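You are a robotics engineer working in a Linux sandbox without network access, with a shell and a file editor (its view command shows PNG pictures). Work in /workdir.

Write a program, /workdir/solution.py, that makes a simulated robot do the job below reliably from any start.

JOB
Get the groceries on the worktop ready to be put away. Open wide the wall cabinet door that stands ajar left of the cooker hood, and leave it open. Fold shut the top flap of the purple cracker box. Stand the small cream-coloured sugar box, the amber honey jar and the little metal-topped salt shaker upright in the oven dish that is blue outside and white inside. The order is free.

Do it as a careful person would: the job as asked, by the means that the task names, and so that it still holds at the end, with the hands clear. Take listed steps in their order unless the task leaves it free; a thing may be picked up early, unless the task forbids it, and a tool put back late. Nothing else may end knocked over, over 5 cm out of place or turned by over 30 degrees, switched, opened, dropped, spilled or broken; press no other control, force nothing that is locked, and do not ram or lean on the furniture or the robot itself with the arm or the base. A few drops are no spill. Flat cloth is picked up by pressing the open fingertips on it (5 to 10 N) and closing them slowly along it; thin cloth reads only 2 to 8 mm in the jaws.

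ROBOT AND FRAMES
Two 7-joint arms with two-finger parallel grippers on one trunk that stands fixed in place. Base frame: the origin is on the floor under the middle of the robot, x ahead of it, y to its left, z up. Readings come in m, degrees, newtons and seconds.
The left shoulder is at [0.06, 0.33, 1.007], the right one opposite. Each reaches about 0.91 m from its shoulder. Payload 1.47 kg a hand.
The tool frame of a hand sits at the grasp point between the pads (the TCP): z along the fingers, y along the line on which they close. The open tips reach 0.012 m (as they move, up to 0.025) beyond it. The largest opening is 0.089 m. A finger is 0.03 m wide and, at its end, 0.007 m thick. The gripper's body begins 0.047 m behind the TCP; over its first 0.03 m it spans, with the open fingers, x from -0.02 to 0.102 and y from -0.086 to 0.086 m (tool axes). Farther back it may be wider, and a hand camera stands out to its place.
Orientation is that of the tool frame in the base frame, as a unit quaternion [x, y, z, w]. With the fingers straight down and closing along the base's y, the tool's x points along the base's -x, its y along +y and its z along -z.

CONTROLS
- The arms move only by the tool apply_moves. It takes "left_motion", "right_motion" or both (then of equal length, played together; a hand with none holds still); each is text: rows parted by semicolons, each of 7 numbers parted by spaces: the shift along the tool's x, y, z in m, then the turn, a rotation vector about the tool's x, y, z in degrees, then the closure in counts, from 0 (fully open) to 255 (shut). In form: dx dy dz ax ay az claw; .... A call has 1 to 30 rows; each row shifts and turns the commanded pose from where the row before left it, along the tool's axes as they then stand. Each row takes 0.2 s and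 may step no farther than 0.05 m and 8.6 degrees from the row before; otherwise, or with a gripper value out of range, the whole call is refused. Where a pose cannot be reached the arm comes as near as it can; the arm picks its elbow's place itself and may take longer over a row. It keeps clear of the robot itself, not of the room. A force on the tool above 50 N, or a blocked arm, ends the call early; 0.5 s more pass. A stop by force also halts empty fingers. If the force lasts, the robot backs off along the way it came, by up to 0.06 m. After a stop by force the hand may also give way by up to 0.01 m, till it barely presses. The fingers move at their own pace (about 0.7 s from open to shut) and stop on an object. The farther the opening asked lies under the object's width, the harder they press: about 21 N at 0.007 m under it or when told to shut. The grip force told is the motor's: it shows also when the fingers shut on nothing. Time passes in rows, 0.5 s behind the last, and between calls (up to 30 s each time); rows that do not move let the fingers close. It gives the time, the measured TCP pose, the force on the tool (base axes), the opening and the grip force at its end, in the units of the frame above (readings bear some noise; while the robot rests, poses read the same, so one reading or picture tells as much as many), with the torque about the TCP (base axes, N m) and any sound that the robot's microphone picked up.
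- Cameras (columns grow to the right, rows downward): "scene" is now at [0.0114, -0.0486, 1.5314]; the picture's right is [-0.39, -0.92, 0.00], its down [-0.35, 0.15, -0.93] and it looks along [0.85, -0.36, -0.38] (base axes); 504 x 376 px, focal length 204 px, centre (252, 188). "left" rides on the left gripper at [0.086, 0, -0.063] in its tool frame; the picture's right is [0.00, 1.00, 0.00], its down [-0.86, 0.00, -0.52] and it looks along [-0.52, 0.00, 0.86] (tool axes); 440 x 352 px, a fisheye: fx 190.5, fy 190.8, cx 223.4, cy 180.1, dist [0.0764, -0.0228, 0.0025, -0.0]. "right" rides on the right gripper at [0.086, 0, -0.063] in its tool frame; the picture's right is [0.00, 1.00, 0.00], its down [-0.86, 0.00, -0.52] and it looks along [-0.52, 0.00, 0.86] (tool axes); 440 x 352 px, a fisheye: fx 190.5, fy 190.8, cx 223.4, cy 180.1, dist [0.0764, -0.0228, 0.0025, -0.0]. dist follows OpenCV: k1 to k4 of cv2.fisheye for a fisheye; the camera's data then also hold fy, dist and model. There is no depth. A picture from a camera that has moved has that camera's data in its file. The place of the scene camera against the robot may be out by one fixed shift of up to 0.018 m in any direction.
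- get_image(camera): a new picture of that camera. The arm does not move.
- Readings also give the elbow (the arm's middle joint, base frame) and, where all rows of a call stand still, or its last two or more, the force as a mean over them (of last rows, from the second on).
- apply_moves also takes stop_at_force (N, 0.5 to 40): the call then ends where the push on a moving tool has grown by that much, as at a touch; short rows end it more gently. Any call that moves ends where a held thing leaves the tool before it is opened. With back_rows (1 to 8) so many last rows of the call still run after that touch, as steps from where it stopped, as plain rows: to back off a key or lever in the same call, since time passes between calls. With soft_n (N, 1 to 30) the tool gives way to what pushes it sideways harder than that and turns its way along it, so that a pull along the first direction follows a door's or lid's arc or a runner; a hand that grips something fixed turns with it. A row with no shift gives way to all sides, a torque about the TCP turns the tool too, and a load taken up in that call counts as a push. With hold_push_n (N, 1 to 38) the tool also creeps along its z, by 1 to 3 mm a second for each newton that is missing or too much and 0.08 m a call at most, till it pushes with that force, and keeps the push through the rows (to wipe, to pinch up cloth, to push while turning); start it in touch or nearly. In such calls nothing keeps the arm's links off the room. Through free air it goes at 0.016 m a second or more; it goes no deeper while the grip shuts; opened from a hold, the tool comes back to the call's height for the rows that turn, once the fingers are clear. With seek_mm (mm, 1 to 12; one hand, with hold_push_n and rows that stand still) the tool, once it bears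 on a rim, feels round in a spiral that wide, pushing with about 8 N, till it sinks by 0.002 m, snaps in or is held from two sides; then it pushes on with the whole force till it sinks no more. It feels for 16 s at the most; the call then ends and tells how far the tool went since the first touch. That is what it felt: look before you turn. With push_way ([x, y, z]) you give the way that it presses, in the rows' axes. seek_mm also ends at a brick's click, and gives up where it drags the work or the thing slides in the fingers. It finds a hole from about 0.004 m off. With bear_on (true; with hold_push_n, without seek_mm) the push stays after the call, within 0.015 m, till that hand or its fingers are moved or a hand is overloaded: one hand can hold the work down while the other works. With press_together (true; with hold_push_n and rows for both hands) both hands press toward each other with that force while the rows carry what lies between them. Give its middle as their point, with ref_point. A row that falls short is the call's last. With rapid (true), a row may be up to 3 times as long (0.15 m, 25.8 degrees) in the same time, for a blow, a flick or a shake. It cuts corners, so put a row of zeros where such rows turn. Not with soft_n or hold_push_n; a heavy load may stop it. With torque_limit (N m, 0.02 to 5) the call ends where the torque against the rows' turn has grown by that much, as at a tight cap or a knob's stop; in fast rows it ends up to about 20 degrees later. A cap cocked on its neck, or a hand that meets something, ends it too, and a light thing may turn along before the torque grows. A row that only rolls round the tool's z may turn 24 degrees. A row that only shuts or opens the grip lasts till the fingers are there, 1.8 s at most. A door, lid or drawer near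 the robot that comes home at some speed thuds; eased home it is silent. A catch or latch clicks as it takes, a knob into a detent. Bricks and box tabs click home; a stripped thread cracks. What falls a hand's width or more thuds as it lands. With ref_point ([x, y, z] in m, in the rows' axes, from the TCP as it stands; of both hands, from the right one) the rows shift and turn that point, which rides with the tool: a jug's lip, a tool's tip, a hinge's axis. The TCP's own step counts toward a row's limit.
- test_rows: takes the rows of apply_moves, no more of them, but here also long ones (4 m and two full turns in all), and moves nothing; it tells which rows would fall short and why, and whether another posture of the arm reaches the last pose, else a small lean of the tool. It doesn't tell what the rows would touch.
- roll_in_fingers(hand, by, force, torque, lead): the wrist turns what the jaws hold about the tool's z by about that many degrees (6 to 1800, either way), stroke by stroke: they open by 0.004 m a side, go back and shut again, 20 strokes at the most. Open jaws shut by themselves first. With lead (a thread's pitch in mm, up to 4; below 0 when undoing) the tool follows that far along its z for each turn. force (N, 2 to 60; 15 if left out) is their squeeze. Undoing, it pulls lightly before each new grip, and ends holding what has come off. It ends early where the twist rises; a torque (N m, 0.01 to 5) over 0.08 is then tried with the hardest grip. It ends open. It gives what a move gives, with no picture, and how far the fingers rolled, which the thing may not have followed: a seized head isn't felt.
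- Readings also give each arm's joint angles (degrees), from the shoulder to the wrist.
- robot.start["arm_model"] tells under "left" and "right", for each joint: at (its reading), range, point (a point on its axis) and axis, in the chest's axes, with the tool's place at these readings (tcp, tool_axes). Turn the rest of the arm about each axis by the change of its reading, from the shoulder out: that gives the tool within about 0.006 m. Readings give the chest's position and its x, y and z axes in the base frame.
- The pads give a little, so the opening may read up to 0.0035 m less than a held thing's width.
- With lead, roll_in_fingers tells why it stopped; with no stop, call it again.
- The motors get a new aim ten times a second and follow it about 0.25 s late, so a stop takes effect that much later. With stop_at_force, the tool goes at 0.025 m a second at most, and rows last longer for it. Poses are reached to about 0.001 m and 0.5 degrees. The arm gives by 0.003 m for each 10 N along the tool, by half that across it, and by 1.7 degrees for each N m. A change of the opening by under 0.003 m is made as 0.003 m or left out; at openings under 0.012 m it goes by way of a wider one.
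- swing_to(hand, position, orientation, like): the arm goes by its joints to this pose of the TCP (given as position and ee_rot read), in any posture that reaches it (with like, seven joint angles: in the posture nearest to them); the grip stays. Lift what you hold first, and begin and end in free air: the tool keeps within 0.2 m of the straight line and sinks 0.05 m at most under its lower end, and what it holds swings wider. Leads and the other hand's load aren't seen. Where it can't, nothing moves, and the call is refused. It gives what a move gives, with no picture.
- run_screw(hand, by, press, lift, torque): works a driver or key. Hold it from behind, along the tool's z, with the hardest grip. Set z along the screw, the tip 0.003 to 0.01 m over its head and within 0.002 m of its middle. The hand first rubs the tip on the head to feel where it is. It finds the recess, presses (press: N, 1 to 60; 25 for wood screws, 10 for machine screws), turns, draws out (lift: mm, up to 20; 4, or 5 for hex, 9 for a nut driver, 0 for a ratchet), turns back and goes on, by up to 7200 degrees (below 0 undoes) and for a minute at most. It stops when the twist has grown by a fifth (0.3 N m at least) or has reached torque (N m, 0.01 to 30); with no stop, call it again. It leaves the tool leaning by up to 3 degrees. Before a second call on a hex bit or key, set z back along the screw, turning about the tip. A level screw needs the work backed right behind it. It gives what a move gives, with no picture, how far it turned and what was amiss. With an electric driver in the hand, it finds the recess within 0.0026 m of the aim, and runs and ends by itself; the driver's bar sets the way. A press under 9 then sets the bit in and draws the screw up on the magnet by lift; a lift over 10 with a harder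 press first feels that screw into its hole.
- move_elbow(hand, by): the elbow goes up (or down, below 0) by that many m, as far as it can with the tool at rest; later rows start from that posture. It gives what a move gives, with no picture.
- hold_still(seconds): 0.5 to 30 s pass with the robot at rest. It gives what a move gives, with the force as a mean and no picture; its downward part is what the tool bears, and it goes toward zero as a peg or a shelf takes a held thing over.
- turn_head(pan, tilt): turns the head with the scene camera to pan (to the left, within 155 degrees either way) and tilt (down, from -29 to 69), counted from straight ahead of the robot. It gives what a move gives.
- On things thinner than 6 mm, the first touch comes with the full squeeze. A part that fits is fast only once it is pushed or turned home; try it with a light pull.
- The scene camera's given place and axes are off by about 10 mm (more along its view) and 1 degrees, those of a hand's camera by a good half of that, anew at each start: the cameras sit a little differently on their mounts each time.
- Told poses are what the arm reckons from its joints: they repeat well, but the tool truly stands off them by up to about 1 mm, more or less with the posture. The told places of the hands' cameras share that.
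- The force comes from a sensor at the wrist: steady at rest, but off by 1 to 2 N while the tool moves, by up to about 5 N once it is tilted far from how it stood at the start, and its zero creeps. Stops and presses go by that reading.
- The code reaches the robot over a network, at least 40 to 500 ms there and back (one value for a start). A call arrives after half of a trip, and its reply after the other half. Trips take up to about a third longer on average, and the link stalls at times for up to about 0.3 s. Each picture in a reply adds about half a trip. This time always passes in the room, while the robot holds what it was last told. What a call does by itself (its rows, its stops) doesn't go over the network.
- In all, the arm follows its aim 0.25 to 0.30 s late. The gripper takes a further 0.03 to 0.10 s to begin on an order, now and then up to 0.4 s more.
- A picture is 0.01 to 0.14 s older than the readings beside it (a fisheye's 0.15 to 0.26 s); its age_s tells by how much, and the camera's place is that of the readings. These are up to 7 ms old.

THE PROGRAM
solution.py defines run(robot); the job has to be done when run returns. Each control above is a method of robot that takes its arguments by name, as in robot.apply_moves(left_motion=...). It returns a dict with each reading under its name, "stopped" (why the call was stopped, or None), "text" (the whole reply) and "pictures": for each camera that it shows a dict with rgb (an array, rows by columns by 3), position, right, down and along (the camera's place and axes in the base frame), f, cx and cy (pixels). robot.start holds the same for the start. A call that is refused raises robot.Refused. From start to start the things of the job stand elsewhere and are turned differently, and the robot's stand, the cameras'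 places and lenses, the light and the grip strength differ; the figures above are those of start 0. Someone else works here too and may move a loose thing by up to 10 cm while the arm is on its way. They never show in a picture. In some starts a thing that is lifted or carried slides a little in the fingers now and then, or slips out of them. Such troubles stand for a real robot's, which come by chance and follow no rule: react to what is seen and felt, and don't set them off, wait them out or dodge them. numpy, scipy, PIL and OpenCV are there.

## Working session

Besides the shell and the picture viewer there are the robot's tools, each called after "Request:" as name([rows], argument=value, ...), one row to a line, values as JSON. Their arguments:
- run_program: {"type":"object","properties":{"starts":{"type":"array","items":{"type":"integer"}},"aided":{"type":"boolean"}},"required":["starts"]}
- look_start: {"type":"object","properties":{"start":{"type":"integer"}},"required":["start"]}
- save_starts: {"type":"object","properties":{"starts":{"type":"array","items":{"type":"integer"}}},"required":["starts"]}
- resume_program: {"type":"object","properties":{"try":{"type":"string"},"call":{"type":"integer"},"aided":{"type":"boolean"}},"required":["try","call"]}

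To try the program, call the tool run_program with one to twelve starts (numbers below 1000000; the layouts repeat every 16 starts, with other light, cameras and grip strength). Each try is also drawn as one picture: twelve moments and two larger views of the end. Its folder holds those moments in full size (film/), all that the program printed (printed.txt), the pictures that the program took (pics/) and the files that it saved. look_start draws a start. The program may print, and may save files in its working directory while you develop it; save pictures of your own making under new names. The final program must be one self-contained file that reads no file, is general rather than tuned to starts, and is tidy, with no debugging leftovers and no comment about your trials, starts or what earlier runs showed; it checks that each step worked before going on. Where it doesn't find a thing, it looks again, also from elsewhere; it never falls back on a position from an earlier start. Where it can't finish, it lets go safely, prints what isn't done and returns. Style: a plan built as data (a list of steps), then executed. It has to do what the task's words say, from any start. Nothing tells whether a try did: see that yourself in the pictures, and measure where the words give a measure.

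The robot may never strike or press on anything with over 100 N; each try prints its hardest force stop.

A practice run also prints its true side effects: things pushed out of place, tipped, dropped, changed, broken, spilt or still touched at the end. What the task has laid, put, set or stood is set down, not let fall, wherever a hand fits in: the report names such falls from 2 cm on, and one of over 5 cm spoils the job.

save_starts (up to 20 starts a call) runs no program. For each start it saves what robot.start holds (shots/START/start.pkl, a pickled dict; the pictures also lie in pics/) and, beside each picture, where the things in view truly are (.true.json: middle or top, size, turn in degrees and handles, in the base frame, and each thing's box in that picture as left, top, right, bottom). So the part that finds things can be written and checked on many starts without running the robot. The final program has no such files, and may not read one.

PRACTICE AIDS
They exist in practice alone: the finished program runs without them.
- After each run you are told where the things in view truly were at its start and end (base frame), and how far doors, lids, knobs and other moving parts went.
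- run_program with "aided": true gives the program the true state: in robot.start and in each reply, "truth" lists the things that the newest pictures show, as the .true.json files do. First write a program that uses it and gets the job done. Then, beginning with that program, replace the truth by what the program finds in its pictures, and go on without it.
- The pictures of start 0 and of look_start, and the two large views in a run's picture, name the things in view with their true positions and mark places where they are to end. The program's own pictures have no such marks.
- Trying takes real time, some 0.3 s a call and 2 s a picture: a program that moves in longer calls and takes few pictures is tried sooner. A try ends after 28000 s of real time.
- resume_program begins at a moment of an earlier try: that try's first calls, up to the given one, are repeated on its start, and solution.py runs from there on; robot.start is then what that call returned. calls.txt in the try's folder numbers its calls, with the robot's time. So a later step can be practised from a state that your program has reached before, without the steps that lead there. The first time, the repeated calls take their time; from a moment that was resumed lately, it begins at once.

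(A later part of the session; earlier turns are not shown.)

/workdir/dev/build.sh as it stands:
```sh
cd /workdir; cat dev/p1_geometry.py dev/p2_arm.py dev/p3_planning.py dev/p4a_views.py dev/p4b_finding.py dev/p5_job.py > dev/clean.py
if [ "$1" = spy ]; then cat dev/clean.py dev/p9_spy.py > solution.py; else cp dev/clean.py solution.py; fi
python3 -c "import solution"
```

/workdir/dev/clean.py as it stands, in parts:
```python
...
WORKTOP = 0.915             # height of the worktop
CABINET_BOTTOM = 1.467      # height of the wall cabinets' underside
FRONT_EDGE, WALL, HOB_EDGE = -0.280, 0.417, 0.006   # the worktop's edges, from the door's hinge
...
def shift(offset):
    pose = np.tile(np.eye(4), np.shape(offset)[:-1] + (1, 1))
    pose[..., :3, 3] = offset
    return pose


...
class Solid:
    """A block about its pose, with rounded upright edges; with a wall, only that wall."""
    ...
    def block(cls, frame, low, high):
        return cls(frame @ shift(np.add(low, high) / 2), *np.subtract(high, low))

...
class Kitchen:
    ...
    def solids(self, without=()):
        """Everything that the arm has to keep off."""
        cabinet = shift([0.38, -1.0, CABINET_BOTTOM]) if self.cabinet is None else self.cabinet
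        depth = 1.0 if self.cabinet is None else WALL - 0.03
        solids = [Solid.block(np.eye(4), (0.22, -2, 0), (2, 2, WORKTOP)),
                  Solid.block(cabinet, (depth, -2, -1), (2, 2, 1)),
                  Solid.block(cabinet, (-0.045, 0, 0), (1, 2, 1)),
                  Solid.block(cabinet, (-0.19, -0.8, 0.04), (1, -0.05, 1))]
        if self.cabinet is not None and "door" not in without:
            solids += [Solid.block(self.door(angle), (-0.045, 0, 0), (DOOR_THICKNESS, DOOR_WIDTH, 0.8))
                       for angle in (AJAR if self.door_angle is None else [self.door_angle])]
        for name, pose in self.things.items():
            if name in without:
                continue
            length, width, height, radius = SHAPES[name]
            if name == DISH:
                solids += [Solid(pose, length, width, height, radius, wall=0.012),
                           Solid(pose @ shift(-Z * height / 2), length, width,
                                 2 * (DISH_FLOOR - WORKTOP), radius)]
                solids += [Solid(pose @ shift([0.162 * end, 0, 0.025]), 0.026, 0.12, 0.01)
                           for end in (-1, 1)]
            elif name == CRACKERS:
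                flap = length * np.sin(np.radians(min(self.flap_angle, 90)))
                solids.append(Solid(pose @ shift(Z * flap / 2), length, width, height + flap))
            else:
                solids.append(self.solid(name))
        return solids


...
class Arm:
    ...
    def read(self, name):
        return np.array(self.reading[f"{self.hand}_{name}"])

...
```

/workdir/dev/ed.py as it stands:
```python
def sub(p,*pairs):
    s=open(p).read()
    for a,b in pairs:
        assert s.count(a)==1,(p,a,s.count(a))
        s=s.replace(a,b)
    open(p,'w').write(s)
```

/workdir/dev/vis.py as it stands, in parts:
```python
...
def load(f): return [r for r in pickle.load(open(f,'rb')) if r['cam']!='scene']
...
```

```bash
cd /workdir/dev; cat ed.py; python3 - <<'E'
from ed import sub
sub('p1_geometry.py', ('''        """Everything that the arm has to keep off."""
        cabinet = shift([0.38, -1.0, CABINET_BOTTOM]) if self.cabinet is None else self.cabinet
        depth = 1.0 if self.cabinet is None else WALL - 0.03
        solids = [Solid.block(np.eye(4), (0.22, -2, 0), (2, 2, WORKTOP)),
                  Solid.block(cabinet, (depth, -2, -1), (2, 2, 1)),
                  Solid.block(cabinet, (-0.045, 0, 0), (1, 2, 1)),
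                  Solid.block(cabinet, (-0.19, -0.8, 0.04), (1, -0.05, 1))]
        if self.cabinet is not None and "door" not in without:
''', '''        """Everything that the arm has to keep off: worktop, wall, cabinets, hood, door and
        things. Till the cabinet is found, that is all the space where it might hang."""
        solids = [Solid.block(np.eye(4), (0.22, -2, 0), (2, 2, WORKTOP))]
        if self.cabinet is None:
            return [*solids, Solid.block(np.eye(4), (0.335, -2, CABINET_BOTTOM), (2, 2, 3))]
        solids += [Solid.block(self.cabinet, (WALL - 0.03, -2, -1), (2, 2, 1)),
                   Solid.block(self.cabinet, (-0.045, 0, 0), (1, 2, 1)),
                   Solid.block(self.cabinet, (-0.19, -0.8, 0.04), (1, -0.05, 1))]
        if "door" not in without:
'''))
E
sh build.sh; awk 'length>105' clean.py | wc -l; awk 'length>110 {print FNR": "length}' clean.py; wc clean.py
python3 - <<'E'
import ast,re
src=open('/workdir/dev/clean.py').read()
t=ast.parse(src)
names=set()
for n in ast.walk(t):
    if isinstance(n,(ast.FunctionDef,ast.ClassDef)): names.add(n.name)
    if isinstance(n,ast.Name) and isinstance(n.ctx,ast.Store): names.add(n.id)
    if isinstance(n,ast.alias): names.add(n.asname or n.name)
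for n in sorted(names):
    if len(re.findall(r'\b'+re.escape(n)+r'\b',src))<2: print('unused',n)
E
grep -l "left the tool" /workdir/runs/*/log.txt | wc -l; ls /workdir/runs/*/log.txt | wc -l; for f in $(grep -l "left the tool" /workdir/runs/*/log.txt); do echo $f; grep -B4 "left the tool; the commanded pose is now the \?\[" $f | cut -c1-150; done
```

```text
def sub(p,*pairs):
    s=open(p).read()
    for a,b in pairs:
        assert s.count(a)==1,(p,a,s.count(a))
        s=s.replace(a,b)
    open(p,'w').write(s)
13
795: 111
1008: 113
1484: 112
 1570  8527 75213 clean.py
unused run
9
31
/workdir/runs/009_start11/log.txt
/workdir/runs/009_start4/log.txt
/workdir/runs/009_start5/log.txt
/workdir/runs/010_start6/log.txt
  locate[23] honey jar   [ 0.483 -0.242] q0.73 s1.0 err [-3 -1  2]
  locate[24] honey jar   [ 0.482 -0.242] q0.69 s1.0 err [-4 -1  2]
    grip 0.0000 -> 0.0685 28 N
    grip 0.0605 -> 0.0685 28 N
    216s apply_moves stopped in row 3 (right hand): the held thing left the tool; the commanded pose is now the []
/workdir/runs/011_start20/log.txt
  assess[14] salt shaker q0.48 s0.1 err [-5  3  0]
  locate[15] honey jar   [ 0.477 -0.269] q0.74 s1.0 err [-1  4  2]
    grip 0.0000 -> 0.0688 28 N
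    grip 0.0608 -> 0.0688 29 N
    125s apply_moves stopped in row 4 (right hand): the held thing left the tool; the commanded pose is now the []
/workdir/runs/011_start27/log.txt
    grip 0.0000 -> 0.0379 28 N
    grip 0.0299 -> 0.0379 28 N
      truth sugar box [0.687, -0.438, 1.001] -> [0.688, -0.439, 1.021] tilt 0
      truth sugar box [0.688, -0.439, 1.021] -> [0.686, -0.437, 1.0] tilt 0
    220s apply_moves stopped in row 9 (right hand): the held thing left the tool; the commanded pose is now the []
/workdir/runs/013_start49/log.txt
    grip 0.0000 -> 0.0386 25 N
    grip 0.0306 -> 0.0386 25 N
      truth salt shaker [0.699, -0.413, 0.934] -> [0.699, -0.414, 0.953] tilt 93
      truth salt shaker [0.699, -0.414, 0.953] -> [0.748, -0.439, 0.934] tilt 93
    215s apply_moves stopped in row 6 (right hand): the held thing left the tool; the commanded pose is now the []
/workdir/runs/013_start53/log.txt
    grip 0.0000 -> 0.0392 28 N
    grip 0.0312 -> 0.0392 28 N
      truth salt shaker [0.409, -0.528, 0.959] -> [0.409, -0.528, 0.977] tilt 1
      truth salt shaker [0.409, -0.528, 0.977] -> [0.371, -0.582, 0.934] tilt 93
    403s apply_moves stopped in row 8 (right hand): the held thing left the tool; the commanded pose is now the ['heard: thud']
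/workdir/runs/013_start57/log.txt
    grip 0.0000 -> 0.0676 28 N
    grip 0.0596 -> 0.0676 28 N
      truth honey jar [0.52, -0.258, 0.963] -> [0.519, -0.257, 0.981] tilt 0
      truth honey jar [0.519, -0.257, 0.981] -> [0.514, -0.268, 0.966] tilt 8
    261s apply_moves stopped in row 4 (right hand): the held thing left the tool; the commanded pose is now the []
```

```bash
cd /workdir/dev; sed -n '795p;1008p;1484p' clean.py; sh build.sh spy
```

```text
    return {material: (colours @ np.float32([{"any": 0.03, **shares}.get(name, 0) for name in COLOURS]) + 1e-4)
                    view.covered(apply(pose, rounded_outline(*(2 * DISH_ROOM + more), 0.03, 0.01)[0] + Z * z), 0)
        self.go(arm, pushing(start, 0.06, 0.08), [pushing(angle) for angle in np.linspace(start, DOOR_STOP, 8)])
```

Request:
run_program(starts=[100,101,102,103,104,105,106,107])

```text
start 100: the program ran to its end; ended at 348 s after 184 calls; force stops 0; side effects: none; picture: runs/014_start100/film.png
truly, at the start (base frame, m): middle wall cabinet right door middle [0.578, -0.589, 1.846], turned to 29.0 degrees (shut 0.0, open 100.0); cracker box flap middle [0.562, 0.19, 1.158], turned to 59.9 degrees (shut 0.0, open 190.0); sugar box middle [0.512, -0.422, 1.0], turned 147.0 degrees; oven dish middle [0.518, -0.07, 0.945], turned 5.0 degrees; honey jar middle [0.478, -0.273, 0.963], turned 24.0 degrees; salt shaker middle [0.743, -0.357, 0.959], turned -47.0 degrees; sugar box flap middle [0.514, -0.419, 1.085], turned to -0.0 degrees (shut 0.0, open 190.0); lid middle [0.478, -0.273, 1.007], turned 24.0 degrees; cracker sleeve middle [0.55, 0.224, 1.019], turned -90.0 degrees; cracker box middle [0.55, 0.19, 1.02], turned -90.0 degrees; cracker sleeve middle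 [0.55, 0.156, 1.019], turned -70.0 degrees
truly, at the end (base frame, m): middle wall cabinet right door middle [0.478, -0.782, 1.846], turned to 100.0 degrees (shut 0.0, open 100.0); cracker box flap middle [0.545, 0.19, 1.125], turned to -0.0 degrees (shut 0.0, open 190.0); sugar box middle [0.478, -0.116, 1.006], turned -168.0 degrees; oven dish middle [0.518, -0.07, 0.945], turned 5.0 degrees; honey jar middle [0.583, -0.064, 0.969], turned 96.0 degrees; salt shaker middle [0.454, -0.043, 0.965], turned 19.0 degrees; sugar box flap middle [0.477, -0.112, 1.091], turned to -0.0 degrees (shut 0.0, open 190.0); lid middle [0.583, -0.064, 1.013], turned 96.0 degrees; cracker box middle [0.55, 0.19, 1.02], turned -90.0 degrees
truly, parts that move: middle wall cabinet right door turns from 0 (shut) to 100 (open) degrees: 29 at the start, 29 to 100 on the way, 100 at the end; cracker box flap turns from 0 (shut) to 190 (open) degrees: 59.9 at the start, -0 to 59.9 on the way, -0 at the end; sugar box flap turns from 0 (shut) to 190 (open) degrees: -0 at the start, -0 to 0.2 on the way, -0 at the end; front left burner knob turns from 0 (shut) to 160 (open) degrees: 0 at the start, 0 to 0 on the way, 0 at the end; toaster browning dial turns from 0 (shut) to 250 (open) degrees: 100 at the start, 100 to 100 on the way, 100 at the end; toaster lever slides from 0 (shut) to 76 (open) mm: -0 at the start, -0 to -0 on the way, -0 at the end; wide top drawer slides from 0 (shut) to 480 (open) mm: 0 at the start, 0 to 0 on the way, 0 at the end; middle wall cabinet left door turns from 0 (shut) to 94 (open) degrees: 0 at the start, 0 to 0 on the way, 0 at the end

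start 101: the program ran to its end; ended at 418 s after 155 calls; force stops 0; side effects: salt shaker tipped; picture: runs/014_start101/film.png
truly, at the start (base frame, m): middle wall cabinet right door middle [0.528, -0.639, 1.846], turned to 29.0 degrees (shut 0.0, open 100.0); cracker box flap middle [0.512, 0.14, 1.158], turned to 59.9 degrees (shut 0.0, open 190.0); sugar box middle [0.373, -0.508, 1.0], turned -97.0 degrees; oven dish middle [0.56, -0.1, 0.945], turned 0.0 degrees; honey jar middle [0.503, -0.305, 0.963], turned 80.0 degrees; salt shaker middle [0.726, -0.34, 0.959], turned 114.0 degrees; sugar box flap middle [0.369, -0.507, 1.085], turned to -0.0 degrees (shut 0.0, open 190.0); lid middle [0.503, -0.305, 1.007], turned 80.0 degrees; cracker sleeve middle [0.5, 0.174, 1.019], turned -90.0 degrees; cracker box middle [0.5, 0.14, 1.02], turned -90.0 degrees; cracker sleeve middle [0.5, 0.106, 1.019], turned -70.0 degrees
truly, at the end (base frame, m): middle wall cabinet right door middle [0.528, -0.639, 1.846], turned to 29.0 degrees (shut 0.0, open 100.0); cracker box flap middle [0.495, 0.14, 1.125], turned to -0.0 degrees (shut 0.0, open 190.0); sugar box middle [0.373, -0.508, 1.0], turned -97.0 degrees; oven dish middle [0.56, -0.1, 0.945], turned 0.0 degrees; honey jar middle [0.503, -0.305, 0.963], turned 80.0 degrees; salt shaker middle [0.604, -0.57, 0.934], turned 153.0 degrees; sugar box flap middle [0.369, -0.507, 1.085], turned to -0.0 degrees (shut 0.0, open 190.0); lid middle [0.503, -0.305, 1.007], turned 80.0 degrees; cracker box middle [0.5, 0.14, 1.02], turned -90.0 degrees
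truly, parts that move: middle wall cabinet right door turns from 0 (shut) to 100 (open) degrees: 29 at the start, 29 to 29 on the way, 29 at the end; cracker box flap turns from 0 (shut) to 190 (open) degrees: 59.9 at the start, -0 to 59.9 on the way, -0 at the end; sugar box flap turns from 0 (shut) to 190 (open) degrees: -0 at the start, -0 to -0 on the way, -0 at the end; front left burner knob turns from 0 (shut) to 160 (open) degrees: 0 at the start, 0 to 0 on the way, 0 at the end; toaster browning dial turns from 0 (shut) to 250 (open) degrees: 100 at the start, 100 to 100 on the way, 100 at the end; toaster lever slides from 0 (shut) to 76 (open) mm: -0 at the start, -0 to -0 on the way, -0 at the end; wide top drawer slides from 0 (shut) to 480 (open) mm: 0 at the start, 0 to 0 on the way, 0 at the end; back left burner knob turns from 0 (shut) to 160 (open) degrees: 0 at the start, 0 to 0 on the way, 0 at the end

start 102: the program ran to its end; ended at 383 s after 192 calls; force stops 0; side effects: none; picture: runs/014_start102/film.png
truly, at the start (base frame, m): middle wall cabinet right door middle [0.528, -0.539, 1.846], turned to 29.0 degrees (shut 0.0, open 100.0); cracker box flap middle [0.512, 0.24, 1.158], turned to 59.9 degrees (shut 0.0, open 190.0); sugar box middle [0.52, -0.344, 1.0], turned 63.0 degrees; oven dish middle [0.511, -0.021, 0.945], turned -3.0 degrees; honey jar middle [0.486, -0.241, 0.963], turned 95.0 degrees; salt shaker middle [0.7, -0.265, 0.959], turned -112.0 degrees; sugar box flap middle [0.523, -0.346, 1.085], turned to -0.0 degrees (shut 0.0, open 190.0); cracker sleeve middle [0.5, 0.274, 1.019], turned -90.0 degrees; lid middle [0.486, -0.241, 1.007], turned 95.0 degrees; cracker box middle [0.5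, 0.24, 1.02], turned -90.0 degrees; cracker sleeve middle [0.5, 0.206, 1.019], turned -70.0 degrees
truly, at the end (base frame, m): middle wall cabinet right door middle [0.428, -0.732, 1.846], turned to 100.0 degrees (shut 0.0, open 100.0); cracker box flap middle [0.495, 0.24, 1.125], turned to -0.0 degrees (shut 0.0, open 190.0); sugar box middle [0.56, -0.069, 1.006], turned -3.0 degrees; oven dish middle [0.511, -0.021, 0.945], turned -3.0 degrees; honey jar middle [0.451, -0.001, 0.969], turned 104.0 degrees; salt shaker middle [0.563, 0.008, 0.965], turned -34.0 degrees; sugar box flap middle [0.559, -0.073, 1.091], turned to -0.0 degrees (shut 0.0, open 190.0); lid middle [0.451, -0.001, 1.013], turned 104.0 degrees; cracker box middle [0.5, 0.24, 1.02], turned -90.0 degrees
truly, parts that move: middle wall cabinet right door turns from 0 (shut) to 100 (open) degrees: 29 at the start, 29 to 100 on the way, 100 at the end; cracker box flap turns from 0 (shut) to 190 (open) degrees: 59.9 at the start, -0 to 59.9 on the way, -0 at the end; sugar box flap turns from 0 (shut) to 190 (open) degrees: -0 at the start, -0 to -0 on the way, -0 at the end; front left burner knob turns from 0 (shut) to 160 (open) degrees: 0 at the start, 0 to 0 on the way, 0 at the end; back left burner knob turns from 0 (shut) to 160 (open) degrees: 0 at the start, 0 to 0 on the way, 0 at the end; toaster browning dial turns from 0 (shut) to 250 (open) degrees: 100 at the start, 100 to 100 on the way, 100 at the end; toaster lever slides from 0 (shut) to 76 (open) mm: -0 at the start, -0 to -0 on the way, -0 at the end; wide top drawer slides from 0 (shut) to 480 (open) mm: 0 at the start, 0 to 0 on the way, 0 at the end

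start 103: the program ran to its end; ended at 465 s after 252 calls; force stops 0; side effects: none; picture: runs/014_start103/film.png
truly, at the start (base frame, m): middle wall cabinet right door middle [0.678, -0.489, 1.846], turned to 29.0 degrees (shut 0.0, open 100.0); cracker box flap middle [0.662, 0.29, 1.158], turned to 59.9 degrees (shut 0.0, open 190.0); sugar box middle [0.661, -0.401, 1.0], turned -22.0 degrees; oven dish middle [0.623, 0.062, 0.945], turned -2.0 degrees; honey jar middle [0.579, -0.199, 0.963], turned -88.0 degrees; salt shaker middle [0.909, -0.336, 0.959], turned 166.0 degrees; lid middle [0.579, -0.199, 1.007], turned -88.0 degrees; sugar box flap middle [0.66, -0.405, 1.085], turned to -0.0 degrees (shut 0.0, open 190.0); cracker sleeve middle [0.65, 0.324, 1.019], turned -90.0 degrees; cracker box middle [0.65, 0.29, 1.02], turned -90.0 degrees; cracker sleeve middle [0.65, 0.256, 1.019], turned -70.0 degrees
truly, at the end (base frame, m): middle wall cabinet right door middle [0.578, -0.682, 1.846], turned to 100.0 degrees (shut 0.0, open 100.0); cracker box flap middle [0.645, 0.29, 1.125], turned to -0.0 degrees (shut 0.0, open 190.0); sugar box middle [0.707, 0.058, 1.006], turned 75.0 degrees; oven dish middle [0.623, 0.062, 0.945], turned -2.0 degrees; honey jar middle [0.546, 0.067, 0.969], turned -109.0 degrees; salt shaker middle [0.628, 0.095, 0.965], turned -156.0 degrees; lid middle [0.546, 0.067, 1.013], turned -109.0 degrees; sugar box flap middle [0.71, 0.057, 1.091], turned to -0.0 degrees (shut 0.0, open 190.0); cracker box middle [0.65, 0.29, 1.02], turned -90.0 degrees
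truly, parts that move: middle wall cabinet right door turns from 0 (shut) to 100 (open) degrees: 29 at the start, 29 to 100 on the way, 100 at the end; cracker box flap turns from 0 (shut) to 190 (open) degrees: 59.9 at the start, -0 to 59.9 on the way, -0 at the end; sugar box flap turns from 0 (shut) to 190 (open) degrees: -0 at the start, -0 to 1.8 on the way, -0 at the end; front left burner knob turns from 0 (shut) to 160 (open) degrees: 0 at the start, 0 to 0 on the way, 0 at the end; back left burner knob turns from 0 (shut) to 160 (open) degrees: 0 at the start, 0 to 0 on the way, 0 at the end; wide top drawer slides from 0 (shut) to 480 (open) mm: 0 at the start, 0 to 0 on the way, 0 at the end; middle wall cabinet left door turns from 0 (shut) to 94 (open) degrees: 0 at the start, 0 to 0 on the way, 0 at the end

start 104: the program ran to its end; ended at 348 s after 188 calls; force stops 0; side effects: none; picture: runs/014_start104/film.png
truly, at the start (base frame, m): middle wall cabinet right door middle [0.628, -0.539, 1.846], turned to 29.0 degrees (shut 0.0, open 100.0); cracker box flap middle [0.612, 0.24, 1.158], turned to 59.9 degrees (shut 0.0, open 190.0); sugar box middle [0.704, -0.548, 1.0], turned 1.0 degrees; oven dish middle [0.66, 0.0, 0.945], turned 0.0 degrees; honey jar middle [0.589, -0.281, 0.963], turned 160.0 degrees; salt shaker middle [0.868, -0.296, 0.959], turned 76.0 degrees; lid middle [0.589, -0.281, 1.007], turned 160.0 degrees; cracker sleeve middle [0.6, 0.274, 1.019], turned -90.0 degrees; cracker box middle [0.6, 0.24, 1.02], turned -90.0 degrees; cracker sleeve middle [0.6, 0.206, 1.019], turned -70.0 degrees
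truly, at the end (base frame, m): middle wall cabinet right door middle [0.528, -0.732, 1.846], turned to 100.0 degrees (shut 0.0, open 100.0); cracker box flap middle [0.595, 0.24, 1.125], turned to -0.0 degrees (shut 0.0, open 190.0); sugar box middle [0.615, -0.043, 1.006], turned -3.0 degrees; oven dish middle [0.66, 0.0, 0.945], turned 0.0 degrees; honey jar middle [0.727, 0.004, 0.969], turned -173.0 degrees; salt shaker middle [0.629, 0.031, 0.965], turned 110.0 degrees; sugar box flap middle [0.614, -0.047, 1.091], turned to -0.0 degrees (shut 0.0, open 190.0); cracker box middle [0.6, 0.24, 1.02], turned -90.0 degrees
truly, parts that move: middle wall cabinet right door turns from 0 (shut) to 100 (open) degrees: 29 at the start, 29 to 100 on the way, 100 at the end; cracker box flap turns from 0 (shut) to 190 (open) degrees: 59.9 at the start, -0 to 59.9 on the way, -0 at the end; front left burner knob turns from 0 (shut) to 160 (open) degrees: 0 at the start, 0 to 0 on the way, 0 at the end; sugar box flap turns from 0 (shut) to 190 (open) degrees: -0 at the start, -0 to 0.1 on the way, -0 at the end; back left burner knob turns from 0 (shut) to 160 (open) degrees: 0 at the start, 0 to 0 on the way, 0 at the end; wide top drawer slides from 0 (shut) to 480 (open) mm: 0 at the start, 0 to 0 on the way, 0 at the end; middle wall cabinet left door turns from 0 (shut) to 94 (open) degrees: 0 at the start, 0 to 0 on the way, 0 at the end

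start 105: the program ran to its end; ended at 460 s after 217 calls; force stops 0; side effects: none; picture: runs/014_start105/film.png
truly, at the start (base frame, m): middle wall cabinet right door middle [0.578, -0.589, 1.846], turned to 29.0 degrees (shut 0.0, open 100.0); cracker box flap middle [0.562, 0.19, 1.158], turned to 59.9 degrees (shut 0.0, open 190.0); sugar box middle [0.537, -0.611, 1.0], turned 89.0 degrees; oven dish middle [0.733, -0.064, 0.945], turned -14.0 degrees; honey jar middle [0.52, -0.26, 0.963], turned -90.0 degrees; salt shaker middle [0.47, -0.35, 0.959], turned 112.0 degrees; lid middle [0.52, -0.26, 1.007], turned -90.0 degrees; cracker sleeve middle [0.55, 0.224, 1.019], turned -90.0 degrees; cracker box middle [0.55, 0.19, 1.02], turned -90.0 degrees; cracker sleeve middle [0.55, 0.156, 1.019], turned -70.0 degrees; sugar box flap middle [0.541, -0.611, 1.085], turned to -0.0 degrees (shut 0.0, open 190.0)
truly, at the end (base frame, m): middle wall cabinet right door middle [0.478, -0.782, 1.846], turned to 100.0 degrees (shut 0.0, open 100.0); cracker box flap middle [0.545, 0.19, 1.125], turned to -0.0 degrees (shut 0.0, open 190.0); sugar box middle [0.773, -0.118, 1.006], turned 167.0 degrees; oven dish middle [0.733, -0.064, 0.945], turned -14.0 degrees; honey jar middle [0.677, -0.047, 0.969], turned -110.0 degrees; salt shaker middle [0.773, -0.041, 0.965], turned 88.0 degrees; cracker box middle [0.55, 0.19, 1.02], turned -90.0 degrees; lid middle [0.677, -0.047, 1.013], turned -110.0 degrees
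truly, parts that move: middle wall cabinet right door turns from 0 (shut) to 100 (open) degrees: 29 at the start, 29 to 100 on the way, 100 at the end; cracker box flap turns from 0 (shut) to 190 (open) degrees: 59.9 at the start, -0 to 59.9 on the way, -0 at the end; sugar box flap turns from 0 (shut) to 190 (open) degrees: -0 at the start, -0 to -0 on the way, -0 at the end; front left burner knob turns from 0 (shut) to 160 (open) degrees: 0 at the start, 0 to 0 on the way, 0 at the end; toaster browning dial turns from 0 (shut) to 250 (open) degrees: 100 at the start, 100 to 100 on the way, 100 at the end; toaster lever slides from 0 (shut) to 76 (open) mm: -0 at the start, -0 to -0 on the way, -0 at the end; wide top drawer slides from 0 (shut) to 480 (open) mm: 0 at the start, 0 to 0 on the way, 0 at the end; back left burner knob turns from 0 (shut) to 160 (open) degrees: 0 at the start, 0 to 0 on the way, 0 at the end

start 106: the program ran to its end; ended at 352 s after 192 calls; force stops 0; side effects: none; picture: runs/014_start106/film.png
truly, at the start (base frame, m): middle wall cabinet right door middle [0.528, -0.589, 1.846], turned to 29.0 degrees (shut 0.0, open 100.0); cracker box flap middle [0.512, 0.19, 1.158], turned to 59.9 degrees (shut 0.0, open 190.0); sugar box middle [0.403, -0.421, 1.0], turned 5.0 degrees; oven dish middle [0.56, -0.05, 0.945], turned 0.0 degrees; honey jar middle [0.507, -0.231, 0.963], turned -67.0 degrees; salt shaker middle [0.757, -0.209, 0.959], turned 161.0 degrees; sugar box flap middle [0.403, -0.425, 1.085], turned to -0.0 degrees (shut 0.0, open 190.0); cracker sleeve middle [0.5, 0.224, 1.019], turned -90.0 degrees; lid middle [0.507, -0.231, 1.007], turned -67.0 degrees; cracker box middle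 [0.5, 0.19, 1.02], turned -90.0 degrees; cracker sleeve middle [0.5, 0.156, 1.019], turned -70.0 degrees
truly, at the end (base frame, m): middle wall cabinet right door middle [0.428, -0.782, 1.846], turned to 100.0 degrees (shut 0.0, open 100.0); cracker box flap middle [0.495, 0.19, 1.125], turned to -0.0 degrees (shut 0.0, open 190.0); sugar box middle [0.517, -0.094, 1.006], turned -2.0 degrees; oven dish middle [0.56, -0.05, 0.945], turned 0.0 degrees; honey jar middle [0.625, -0.049, 0.969], turned -115.0 degrees; salt shaker middle [0.532, -0.017, 0.965], turned -136.0 degrees; sugar box flap middle [0.516, -0.098, 1.091], turned to -0.0 degrees (shut 0.0, open 190.0); lid middle [0.625, -0.049, 1.013], turned -115.0 degrees; cracker box middle [0.5, 0.19, 1.02], turned -90.0 degrees
truly, parts that move: middle wall cabinet right door turns from 0 (shut) to 100 (open) degrees: 29 at the start, 29 to 100 on the way, 100 at the end; cracker box flap turns from 0 (shut) to 190 (open) degrees: 59.9 at the start, -0 to 59.9 on the way, -0 at the end; sugar box flap turns from 0 (shut) to 190 (open) degrees: -0 at the start, -0 to 0.1 on the way, -0 at the end; front left burner knob turns from 0 (shut) to 160 (open) degrees: 0 at the start, 0 to 0 on the way, 0 at the end; toaster browning dial turns from 0 (shut) to 250 (open) degrees: 100 at the start, 100 to 100 on the way, 100 at the end; toaster lever slides from 0 (shut) to 76 (open) mm: -0 at the start, -0 to -0 on the way, -0 at the end; wide top drawer slides from 0 (shut) to 480 (open) mm: 0 at the start, 0 to 0 on the way, 0 at the end; middle wall cabinet left door turns from 0 (shut) to 94 (open) degrees: 0 at the start, 0 to 0 on the way, 0 at the end

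start 107: the program ran to its end; ended at 423 s after 217 calls; force stops 0; side effects: none; picture: runs/014_start107/film.png
truly, at the start (base frame, m): middle wall cabinet right door middle [0.578, -0.489, 1.846], turned to 29.0 degrees (shut 0.0, open 100.0); cracker box flap middle [0.562, 0.29, 1.158], turned to 59.9 degrees (shut 0.0, open 190.0); sugar box middle [0.688, -0.438, 1.0], turned 124.0 degrees; oven dish middle [0.805, 0.069, 0.945], turned -149.0 degrees; honey jar middle [0.463, -0.223, 0.963], turned 51.0 degrees; salt shaker middle [0.766, -0.341, 0.959], turned 64.0 degrees; lid middle [0.463, -0.223, 1.007], turned 51.0 degrees; cracker sleeve middle [0.55, 0.324, 1.019], turned -90.0 degrees; cracker box middle [0.55, 0.29, 1.02], turned -90.0 degrees; cracker sleeve middle [0.55, 0.256, 1.019], turned -70.0 degrees; sugar box flap middle [0.691, -0.436, 1.085], turned to -0.0 degrees (shut 0.0, open 190.0)
truly, at the end (base frame, m): middle wall cabinet right door middle [0.478, -0.682, 1.846], turned to 100.0 degrees (shut 0.0, open 100.0); cracker box flap middle [0.545, 0.29, 1.125], turned to -0.0 degrees (shut 0.0, open 190.0); sugar box middle [0.734, 0.078, 1.006], turned -148.0 degrees; oven dish middle [0.805, 0.069, 0.945], turned -149.0 degrees; honey jar middle [0.832, 0.061, 0.969], turned 76.0 degrees; salt shaker middle [0.749, 0.018, 0.965], turned 151.0 degrees; cracker box middle [0.55, 0.29, 1.02], turned -90.0 degrees; sugar box flap middle [0.732, 0.081, 1.091], turned to -0.0 degrees (shut 0.0, open 190.0)
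truly, parts that move: middle wall cabinet right door turns from 0 (shut) to 100 (open) degrees: 29 at the start, 29 to 100 on the way, 100 at the end; cracker box flap turns from 0 (shut) to 190 (open) degrees: 59.9 at the start, -0 to 59.9 on the way, -0 at the end; sugar box flap turns from 0 (shut) to 190 (open) degrees: -0 at the start, -0 to 0.1 on the way, -0 at the end; front left burner knob turns from 0 (shut) to 160 (open) degrees: 0 at the start, 0 to 0 on the way, 0 at the end; back left burner knob turns from 0 (shut) to 160 (open) degrees: 0 at the start, 0 to 0 on the way, 0 at the end; wide top drawer slides from 0 (shut) to 480 (open) mm: 0 at the start, 0 to 0 on the way, 0 at the end; middle wall cabinet left door turns from 0 (shut) to 94 (open) degrees: 0 at the start, 0 to 0 on the way, 0 at the end
```

```bash
cd /workdir; cut -c1-200 runs/014_start101/log.txt | head -120; for s in 100 102 103 104 105 106 107; do echo == $s; grep -i "setback\|NOT DONE\|thud\|END" runs/014_start$s/log.txt | cut -c1-200; done
```

```text
  mount [4.026 0.249 2.534] [ 0.048 -0.052  0.807]
  cabinet (array([ 0.605, -0.807,  1.467]), np.float64(-0.4)) None
  mount [ 3.522 -6.673 -3.286] [0.096 0.511 0.709]
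  search[6] oven dish   [ 0.561 -0.102] q0.92 s4.0 x4.642 
  search[6] cracker box [0.504 0.138] q0.79 s2.7 x2.484 
  flap 60 true None
  search[6] sugar box   [ 0.371 -0.51 ] q0.88 s2.6 x1.082 
  search[6] sugar box   [ 0.37  -0.509] LYING q0.70 s2.5 x0.822 
  search[6] sugar box   [ 0.357 -0.546] LYING q0.68 s1.7 x0.825 
  search[6] honey jar   [ 0.503 -0.308] q0.70 s3.8 x1.600 
  search[6] salt shaker [ 0.724 -0.342] q0.74 s4.0 x0.978 
  search[6] salt shaker [ 0.726 -0.341] LYING q0.34 s4.0 x0.524 
  door[8] 28.5 0.51 true None
  locate[10] cracker box [0.504 0.14 ] q0.61 s1.5 x1.929 
    91s apply_moves stopped in row 10 (left hand): the force on the tool changed by as much as was asked; the  ['heard: thud']
  search[13] cracker box [0.501 0.14 ] q0.65 s2.6 x1.976 
  flap 0 true None
PLAN 108s salt shaker cost 0.05 tilt 35 heading 15 -> 39
  locate[14] salt shaker [ 0.725 -0.346] q0.79 s1.0 x1.068 
  assess[14] oven dish   q0.92 s0.6 
  locate[14] oven dish   [ 0.559 -0.102] q0.94 s0.6 x1.345 
  assess[14] cracker box q0.00 s0.0 
  assess[14] sugar box   q0.00 s0.0 
  assess[14] honey jar   q0.40 s0.3 
  locate[14] honey jar   [ 0.511 -0.304] q0.42 s0.3 x0.231 
  locate[15] salt shaker [ 0.725 -0.346] q0.69 s1.0 x1.716 
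    grip 0.0000 -> 0.0383 28 N
    grip 0.0303 -> 0.0383 28 N
    129s apply_moves stopped in row 11 (right hand): the held thing left the tool; the commanded pose is now th ['heard: thud']
Setback in trying to stand the salt shaker in the oven dish: the right arm was stopped: stopped in row 11 (right hand): the held thing left the tool; the commanded pose is now the measured one.
  search[23] oven dish   [ 0.56  -0.102] q0.93 s4.4 x5.818 
  search[23] cracker box [0.503 0.139] q0.93 s2.7 x2.366 
  flap 0 true None
  search[23] sugar box   [ 0.37  -0.509] q0.76 s2.9 x1.076 
  search[23] sugar box   [ 0.37  -0.521] LYING q0.59 s3.1 x0.798 
  search[23] sugar box   [ 0.356 -0.545] LYING q0.43 s2.5 x0.725 
  search[23] honey jar   [ 0.501 -0.308] q0.70 s4.8 x2.031 
  search[23] salt shaker [ 0.749 -0.287] q0.45 s5.0 x0.754 
  search[23] salt shaker [ 0.77  -0.282] LYING q0.72 s5.0 x1.299 
PLAN 186s salt shaker cost 0.34 tilt 115 heading 19 -> 62
  locate[24] salt shaker [ 0.772 -0.282] LYING q0.49 s1.0 x1.844 
  assess[24] oven dish   q0.93 s0.5 
  locate[24] oven dish   [ 0.566 -0.117] q0.85 s0.5 x1.356 
  assess[24] cracker box q0.00 s0.0 
  assess[24] sugar box   q0.00 s0.0 
  assess[24] honey jar   q0.48 s0.1 
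  locate[25] salt shaker [ 0.77  -0.284] LYING q0.49 s1.0 x2.949 
    grip 0.0000 -> 0.0397 28 N
    grip 0.0317 -> 0.0397 17 N
  assess[26] oven dish   q0.00 s0.0 
    224s apply_moves stopped in row 25 (right hand): the force on the tool changed by as much as was asked; the []
  assess[28] salt shaker q0.55 s2.0 
PLAN 236s salt shaker cost 0.50 tilt 65 heading 62 -> 43
  locate[29] salt shaker [ 0.584 -0.616] LYING q0.79 s1.0 x1.931 
PLAN 243s salt shaker cost 0.50 tilt 65 heading 62 -> 43
  locate[30] salt shaker [ 0.583 -0.614] LYING q0.79 s1.0 x2.121 
  locate[31] salt shaker [ 0.582 -0.617] LYING q0.81 s1.0 x2.905 
    grip 0.0000 -> 0.0405 27 N
    grip 0.0325 -> 0.0405 28 N
    261s apply_moves stopped in row 8 (right hand): the held thing left the tool; the commanded pose is now the []
Setback in trying to stand the salt shaker in the oven dish: the right arm was stopped: stopped in row 8 (right hand): the held thing left the tool; the commanded pose is now the measured one.
Setback in trying to stand the salt shaker in the oven dish: the right arm has no clear way.
Setback in trying to stand the honey jar in the oven dish: the right arm has no clear way.
Setback in trying to stand the sugar box in the oven dish: the right arm has no clear way.
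Setback in trying to open the cabinet door wide: the right hand gets to no lookout.
Setback in trying to stand the salt shaker in the oven dish: the right arm has no clear way.
Setback in trying to stand the honey jar in the oven dish: the right arm has no clear way.
Setback in trying to stand the sugar box in the oven dish: the right arm has no clear way.
Setback in trying to open the cabinet door wide: the right hand gets to no lookout.
Setback in trying to stand the salt shaker in the oven dish: the right arm has no clear way.
Setback in trying to stand the honey jar in the oven dish: the right arm has no clear way.
Setback in trying to stand the sugar box in the oven dish: the right arm has no clear way.
Setback in trying to open the cabinet door wide: the right hand gets to no lookout.
Done: fold the cracker box's flap shut
NOT DONE: stand the salt shaker in the oven dish
NOT DONE: stand the honey jar in the oven dish
NOT DONE: stand the sugar box in the oven dish
NOT DONE: open the cabinet door wide
END sim 418s cpu 204s
== 100
    90s apply_moves stopped in row 12 (left hand): the force on the tool changed by as much as was asked; the  ['heard: thud']
END sim 348s cpu 40s
== 102
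    97s apply_moves stopped in row 10 (left hand): the force on the tool changed by as much as was asked; the  ['heard: thud']
END sim 383s cpu 43s
== 103
    90s apply_moves stopped in row 12 (left hand): the force on the tool changed by as much as was asked; the  ['heard: thud']
Setback in trying to stand the salt shaker in the oven dish: the salt shaker has slipped from the fingers.
END sim 465s cpu 54s
== 104
    89s apply_moves stopped in row 10 (left hand): the force on the tool changed by as much as was asked; the  ['heard: thud']
END sim 348s cpu 44s
== 105
    99s apply_moves stopped in row 11 (left hand): the force on the tool changed by as much as was asked; the  ['heard: thud']
END sim 459s cpu 57s
== 106
    89s apply_moves stopped in row 12 (left hand): the force on the tool changed by as much as was asked; the  ['heard: thud']
END sim 352s cpu 44s
== 107
    99s apply_moves stopped in row 12 (left hand): the force on the tool changed by as much as was asked; the  ['heard: thud']
END sim 423s cpu 61s
```

View /workdir/runs/014_start101/film.png

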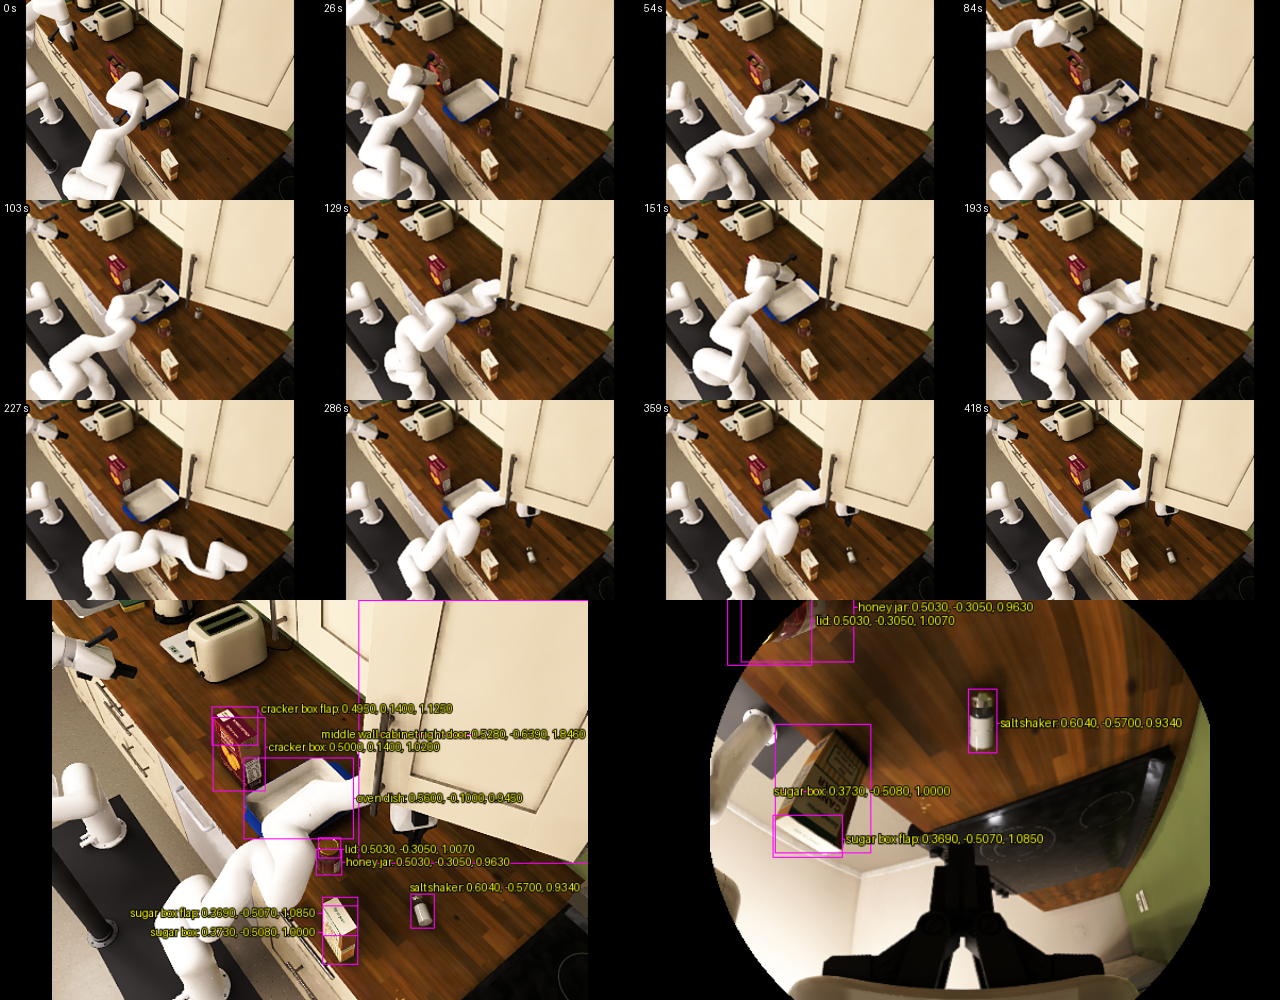

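```bash
cd /workdir; sed -n '112,160p' runs/014_start101/calls.txt | cut -c1-220; python3 - <<'E'
import pickle,numpy as np
s=pickle.load(open('/workdir/shots/0/start.pkl','rb'))
print(s['arm_model']['right']['range'], s['arm_model']['right']['at'])
print(s['arm_model']['left']['range'])
E
cat dev/fake.py; cat dev/fakeall.sh
```

```text
112 213.9 s hold_still
113 214.2 s get_image
114 218.2 s apply_moves
115 223.9 s apply_moves
116 225.0 s apply_moves
117 227.3 s apply_moves
118 228.4 s hold_still
119 228.5 s get_image
120 231.8 s apply_moves
121 232.9 s move_elbow
122 234.1 s hold_still
123 234.2 s get_image
124 235.3 s apply_moves
125 236.3 s apply_moves
126 241.6 s apply_moves
127 242.7 s hold_still
128 242.8 s get_image
129 246.2 s apply_moves
130 247.4 s hold_still
131 247.5 s get_image
132 249.3 s apply_moves
133 250.5 s hold_still
134 250.6 s get_image
135 253.7 s apply_moves
136 255.0 s apply_moves
137 255.8 s apply_moves
138 257.1 s apply_moves
139 261.0 s apply_moves
140 262.7 s hold_still
141 263.9 s apply_moves
142 266.6 s apply_moves
143 268.4 s apply_moves
144 277.1 s apply_moves
145 285.8 s apply_moves
146 294.7 s apply_moves
147 307.2 s apply_moves
148 322.2 s apply_moves
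149 331.7 s apply_moves
150 342.8 s apply_moves
151 358.9 s apply_moves
152 377.7 s apply_moves
153 389.2 s apply_moves
154 401.9 s apply_moves
155 418.3 s apply_moves
[[-175.0, 175.0], [-116.0, 118.0], [-175.0, 175.0], [-3.0, 181.0], [-175.0, 175.0], [-95.0, 178.0], [-175.0, 175.0]] [60.35, -40.16, -28.45, 99.15, -20.05, 116.03, -151.23]
[[-175.0, 175.0], [-116.0, 118.0], [-175.0, 175.0], [-3.0, 181.0], [-175.0, 175.0], [-95.0, 178.0], [-175.0, 175.0]]
"""Kinematic stand-in for the robot, with true places, for trying the planner."""
import pickle, json, sys, numpy as np, os, time
sys.path.insert(0,'/workdir/dev')
import clean as S
DOOR='middle wall cabinet right door'
def layout(s):
    d={}
    for c in('scene','left','right'):
        for t in json.load(open(f'/workdir/shots/{s}/pics/000_{c}.true.json'))['things']: d[t['name']]=t
    k=S.Kitchen({n:S.standing(n,*d[n]['centre'][:2],(d[n]['yaw']+(90 if n==S.CRACKERS else 0)+90)%180-90) for n in S.SHAPES},S.shift(d[DOOR]['pivot']),29.,60.)
    return k
class Fake:
    class Refused(Exception): pass
    def __init__(s,k):
        s.start=pickle.load(open('/workdir/shots/0/start.pkl','rb')); s.k=k
        s.arm={h:S.Arm(s,h) for h in('left','right')}; s.q={h:a.rest[None].copy() for h,a in s.arm.items()}
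        s.cmd={h:a.tool.copy() for h,a in s.arm.items()}; s.open={'left':0.089,'right':0.089}; s.held=None; s.t=0; s.log=[]; s.victim=None; s.info=''
        S.Job.look=lambda job,arm:None
        S.calibrate=lambda v:np.eye(4); S.find_cabinet=lambda v:k.cabinet
        S.locate=lambda kk,n,*a:S.Sighting(k.things[n],1,2,2)
        S.assess=lambda kk,n,v:S.Sighting(kk.things[n],*np.array([1,2])*(np.abs(kk.things[n]-k.things[n]).max()<.01),2)
        S.measure_flap=lambda *a:k.flap_angle; S.find_door=lambda *a:(k.door_angle,1)
    def reply(s,stopped=None):
        r={'stopped':stopped,'text':'','pictures':{},'t':s.t}
        for h,a in s.arm.items():
            p=(a.links(s.q[h])[:,6]@a.tool)[0]
            r.update({h+'_position':p[:3,3],h+'_ee_rot':S.Rotation.from_matrix(p[:3,:3]).as_quat(),h+'_joint angles':np.degrees(s.q[h][0]),h+'_opening':s.open[h],h+'_grasp_force':20*bool(s.held),h+'_ft_force':[0,0,0],h+'_moment':[0,0,0]})
        return r
    def move_elbow(s,hand,by):
        a=s.arm[hand]; q=s.q[hand]
        ez=lambda q:S.apply(a.links(q)[:,2],a.points[3:4])[:,0,2]
        for _ in range(60):
            links=a.links(q)[0]; tool=links[6]@a.tool
            ax=np.einsum('jab,jb->ja',links[:,:3,:3],a.axes); pt=np.einsum('jab,jb->ja',links[:,:3,:3],a.points)+links[:,:3,3]
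            n=np.linalg.svd(np.concatenate([np.cross(ax,tool[:3,3]-pt),ax],1).T)[2][-1]*0.04
            c,ok=a._follow(np.vstack([q+n,q-n]),np.stack([s.cmd[hand]]*2)); z=np.where(ok,ez(c),-1)
            if z.max()<ez(q)[0]+2e-4: break
            q=c[z.argmax()][None]
        s.q[hand]=q; s.t+=1.5; return s.reply()
    def hold_still(s,seconds): s.t+=seconds; return s.reply()
    def apply_moves(s,stop_at_force=None,**kw):
        (key,txt),=kw.items(); h=key.split('_')[0]; a=s.arm[h]; k=s.k; s.t+=.7
        rows=[list(map(float,r.split())) for r in txt.split(';')]; assert len(rows)<=30
        for r in rows:
            assert np.linalg.norm(r[:3])<=0.05 and np.linalg.norm(r[3:6])<=8.6
            s.t+=0.2; new=s.cmd[h]@S.shift(r[:3])@S.turn(np.array(r[3:6]))
            q,ok=a._follow(s.q[h],new[None])
            if not ok[0]:
                S.REACH+=0.008; q,ok=a._follow(q,new[None]); q,ok=a._follow(q,new[None]); S.REACH-=0.008
            if not ok[0]: print('   FAKE: falls short',np.degrees(s.q[h][0]).round(),new[:3,3].round(2),new[:3,2].round(2)); return s.reply()
            s.q[h]=q; s.cmd[h]=new; w=0.089*(1-r[6]/255); down=(new[:3,:3]@r[:3])[2]<0
            if h=='left' and stop_at_force and new[2,3]<1.152: k.flap_angle=0; return s.reply('force')
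            if h=='right' and stop_at_force and w<.01 and not s.held and down and k.solid(S.SUGAR).distance(S.apply(new,np.array([[-.015,0,.025],[.015,0,.025]]))).min()<0: return s.reply('force')
            if h=='right' and new[2,3]>1.47 and new[0,3]<k.cabinet[0,3]-0.2 and new[1,3]<k.cabinet[1,3]+0.05: k.door_angle=100
            if h=='right':
                if s.held is None and w<0.01:
                    for n in S.GROCERIES:
                        if k.solid(n).distance(new[:3,3])<0: s.held=(n,np.linalg.inv(new)@k.things[n]); s.log.append('%s t%.0f h%.0f'%(n[:3],np.degrees(np.arccos(-new[2,2])),S.hand_heading(new)))
                if s.held:
                    n,g=s.held; k.things[n]=p=new@g
                    if s.victim and s.victim[0]==n and np.linalg.norm(p[:3,3]-s.victim[2])>s.victim[3]:
                        scatter(k,n,s.victim[1],True,.10); s.victim=None; s.held=None; s.open[h]=w; s.log.append('FELL top%.0f %s'%(S.heading_of(k.things[n][:3,2]),k.things[n][:2,3].round(2))); return s.reply('the held thing left the tool')
                    if w>S.SHAPES[n][1]: s.held=None
                    else:
                        w=S.SHAPES[n][1]-.002; s.open[h]=w
                        if stop_at_force and 2*p[2,3]-k.solid(n).top<k.floor(p[:3,3]) and down: return s.reply('force')
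            s.open[h]=w
        return s.reply()
def scatter(k,name,rng,lying,span):
    for _ in range(200):
        st=S.stances(name)[1] if lying else np.eye(4); xy=k.things[name][:2,3]+span*np.sqrt(rng.uniform())*S.unit(rng.normal(size=2))
        p=S.shift([*xy,k.floor(np.array([*xy,0])) *(name in S.GROCERIES)+S.WORKTOP*(name not in S.GROCERIES)+S.Solid(st,*S.SHAPES[name]).top])@S.turn(S.Z,rng.uniform(-180,180) if name in S.GROCERIES else S.heading_of(k.things[name][:3,0]))@st
        others=[o for o in k.solids([name])[1:] if o.top>S.DISH_FLOOR+.01]
        loc=S.apply(np.linalg.inv(k.cabinet),S.carried(p,S.skin(name))[:,:3])
        if S.clearance(S.carried(p,S.skin(name)),others)>.01 and loc[:,0].min()>S.FRONT_EDGE and loc[:,1].min()>0: k.things[name]=p; return
if __name__=='__main__':
    import io,contextlib
    mode=sys.argv[1]
    for st in map(int,sys.argv[2:]):
        k=layout(st%16); rng=np.random.default_rng(st); info=''
        if mode=='lying':
            n=[S.SALT,S.HONEY,S.SALT][st//16%3]; k.things[n][:2,3]+=rng.uniform(0,.3)*(k.things[S.DISH]-k.things[n])[:2,3]
            n=[S.SALT,S.HONEY,S.SALT][st//16%3]; scatter(k,n,rng,True,.12); info='%s top->%.0f at %s'%(n,S.heading_of(k.things[n][:3,2]),k.things[n][:2,3].round(2))
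        if mode=='moved':
            n=list(S.SHAPES)[st//16%5]; scatter(k,n,rng,False,.1); info='%s at %s'%(n,k.things[n][:2,3].round(2))
        f=Fake(k)
        if mode=='fall': n=[S.SALT,S.HONEY,S.SALT,S.SALT][st//16%4]; f.victim=(n,rng,k.things[n][:3,3].copy(),rng.uniform(.03,.17))
        out=io.StringIO(); t0=time.time()
        with contextlib.redirect_stdout(out): S.run(f)
        lines=[l for l in out.getvalue().split('\n') if l and not l.startswith('Done') and 'left the tool' not in l]
        print(st,info,'%.0fs/%.0fs'%(f.t,time.time()-t0),', '.join(f.log),'|',' '.join(dict.fromkeys(l.split(': ',1)[-1] if l[0]=='S' else l for l in lines)),flush=True)
cd /workdir/dev; export OMP_NUM_THREADS=1 OPENBLAS_NUM_THREADS=1
python3 fake.py $1 $(seq $2 2 $3) > /tmp/f1.txt 2>&1 & python3 fake.py $1 $(seq $(($2+1)) 2 $3) > /tmp/f2.txt 2>&1; wait; sort -n /tmp/f1.txt /tmp/f2.txt | cut -c1-330
```

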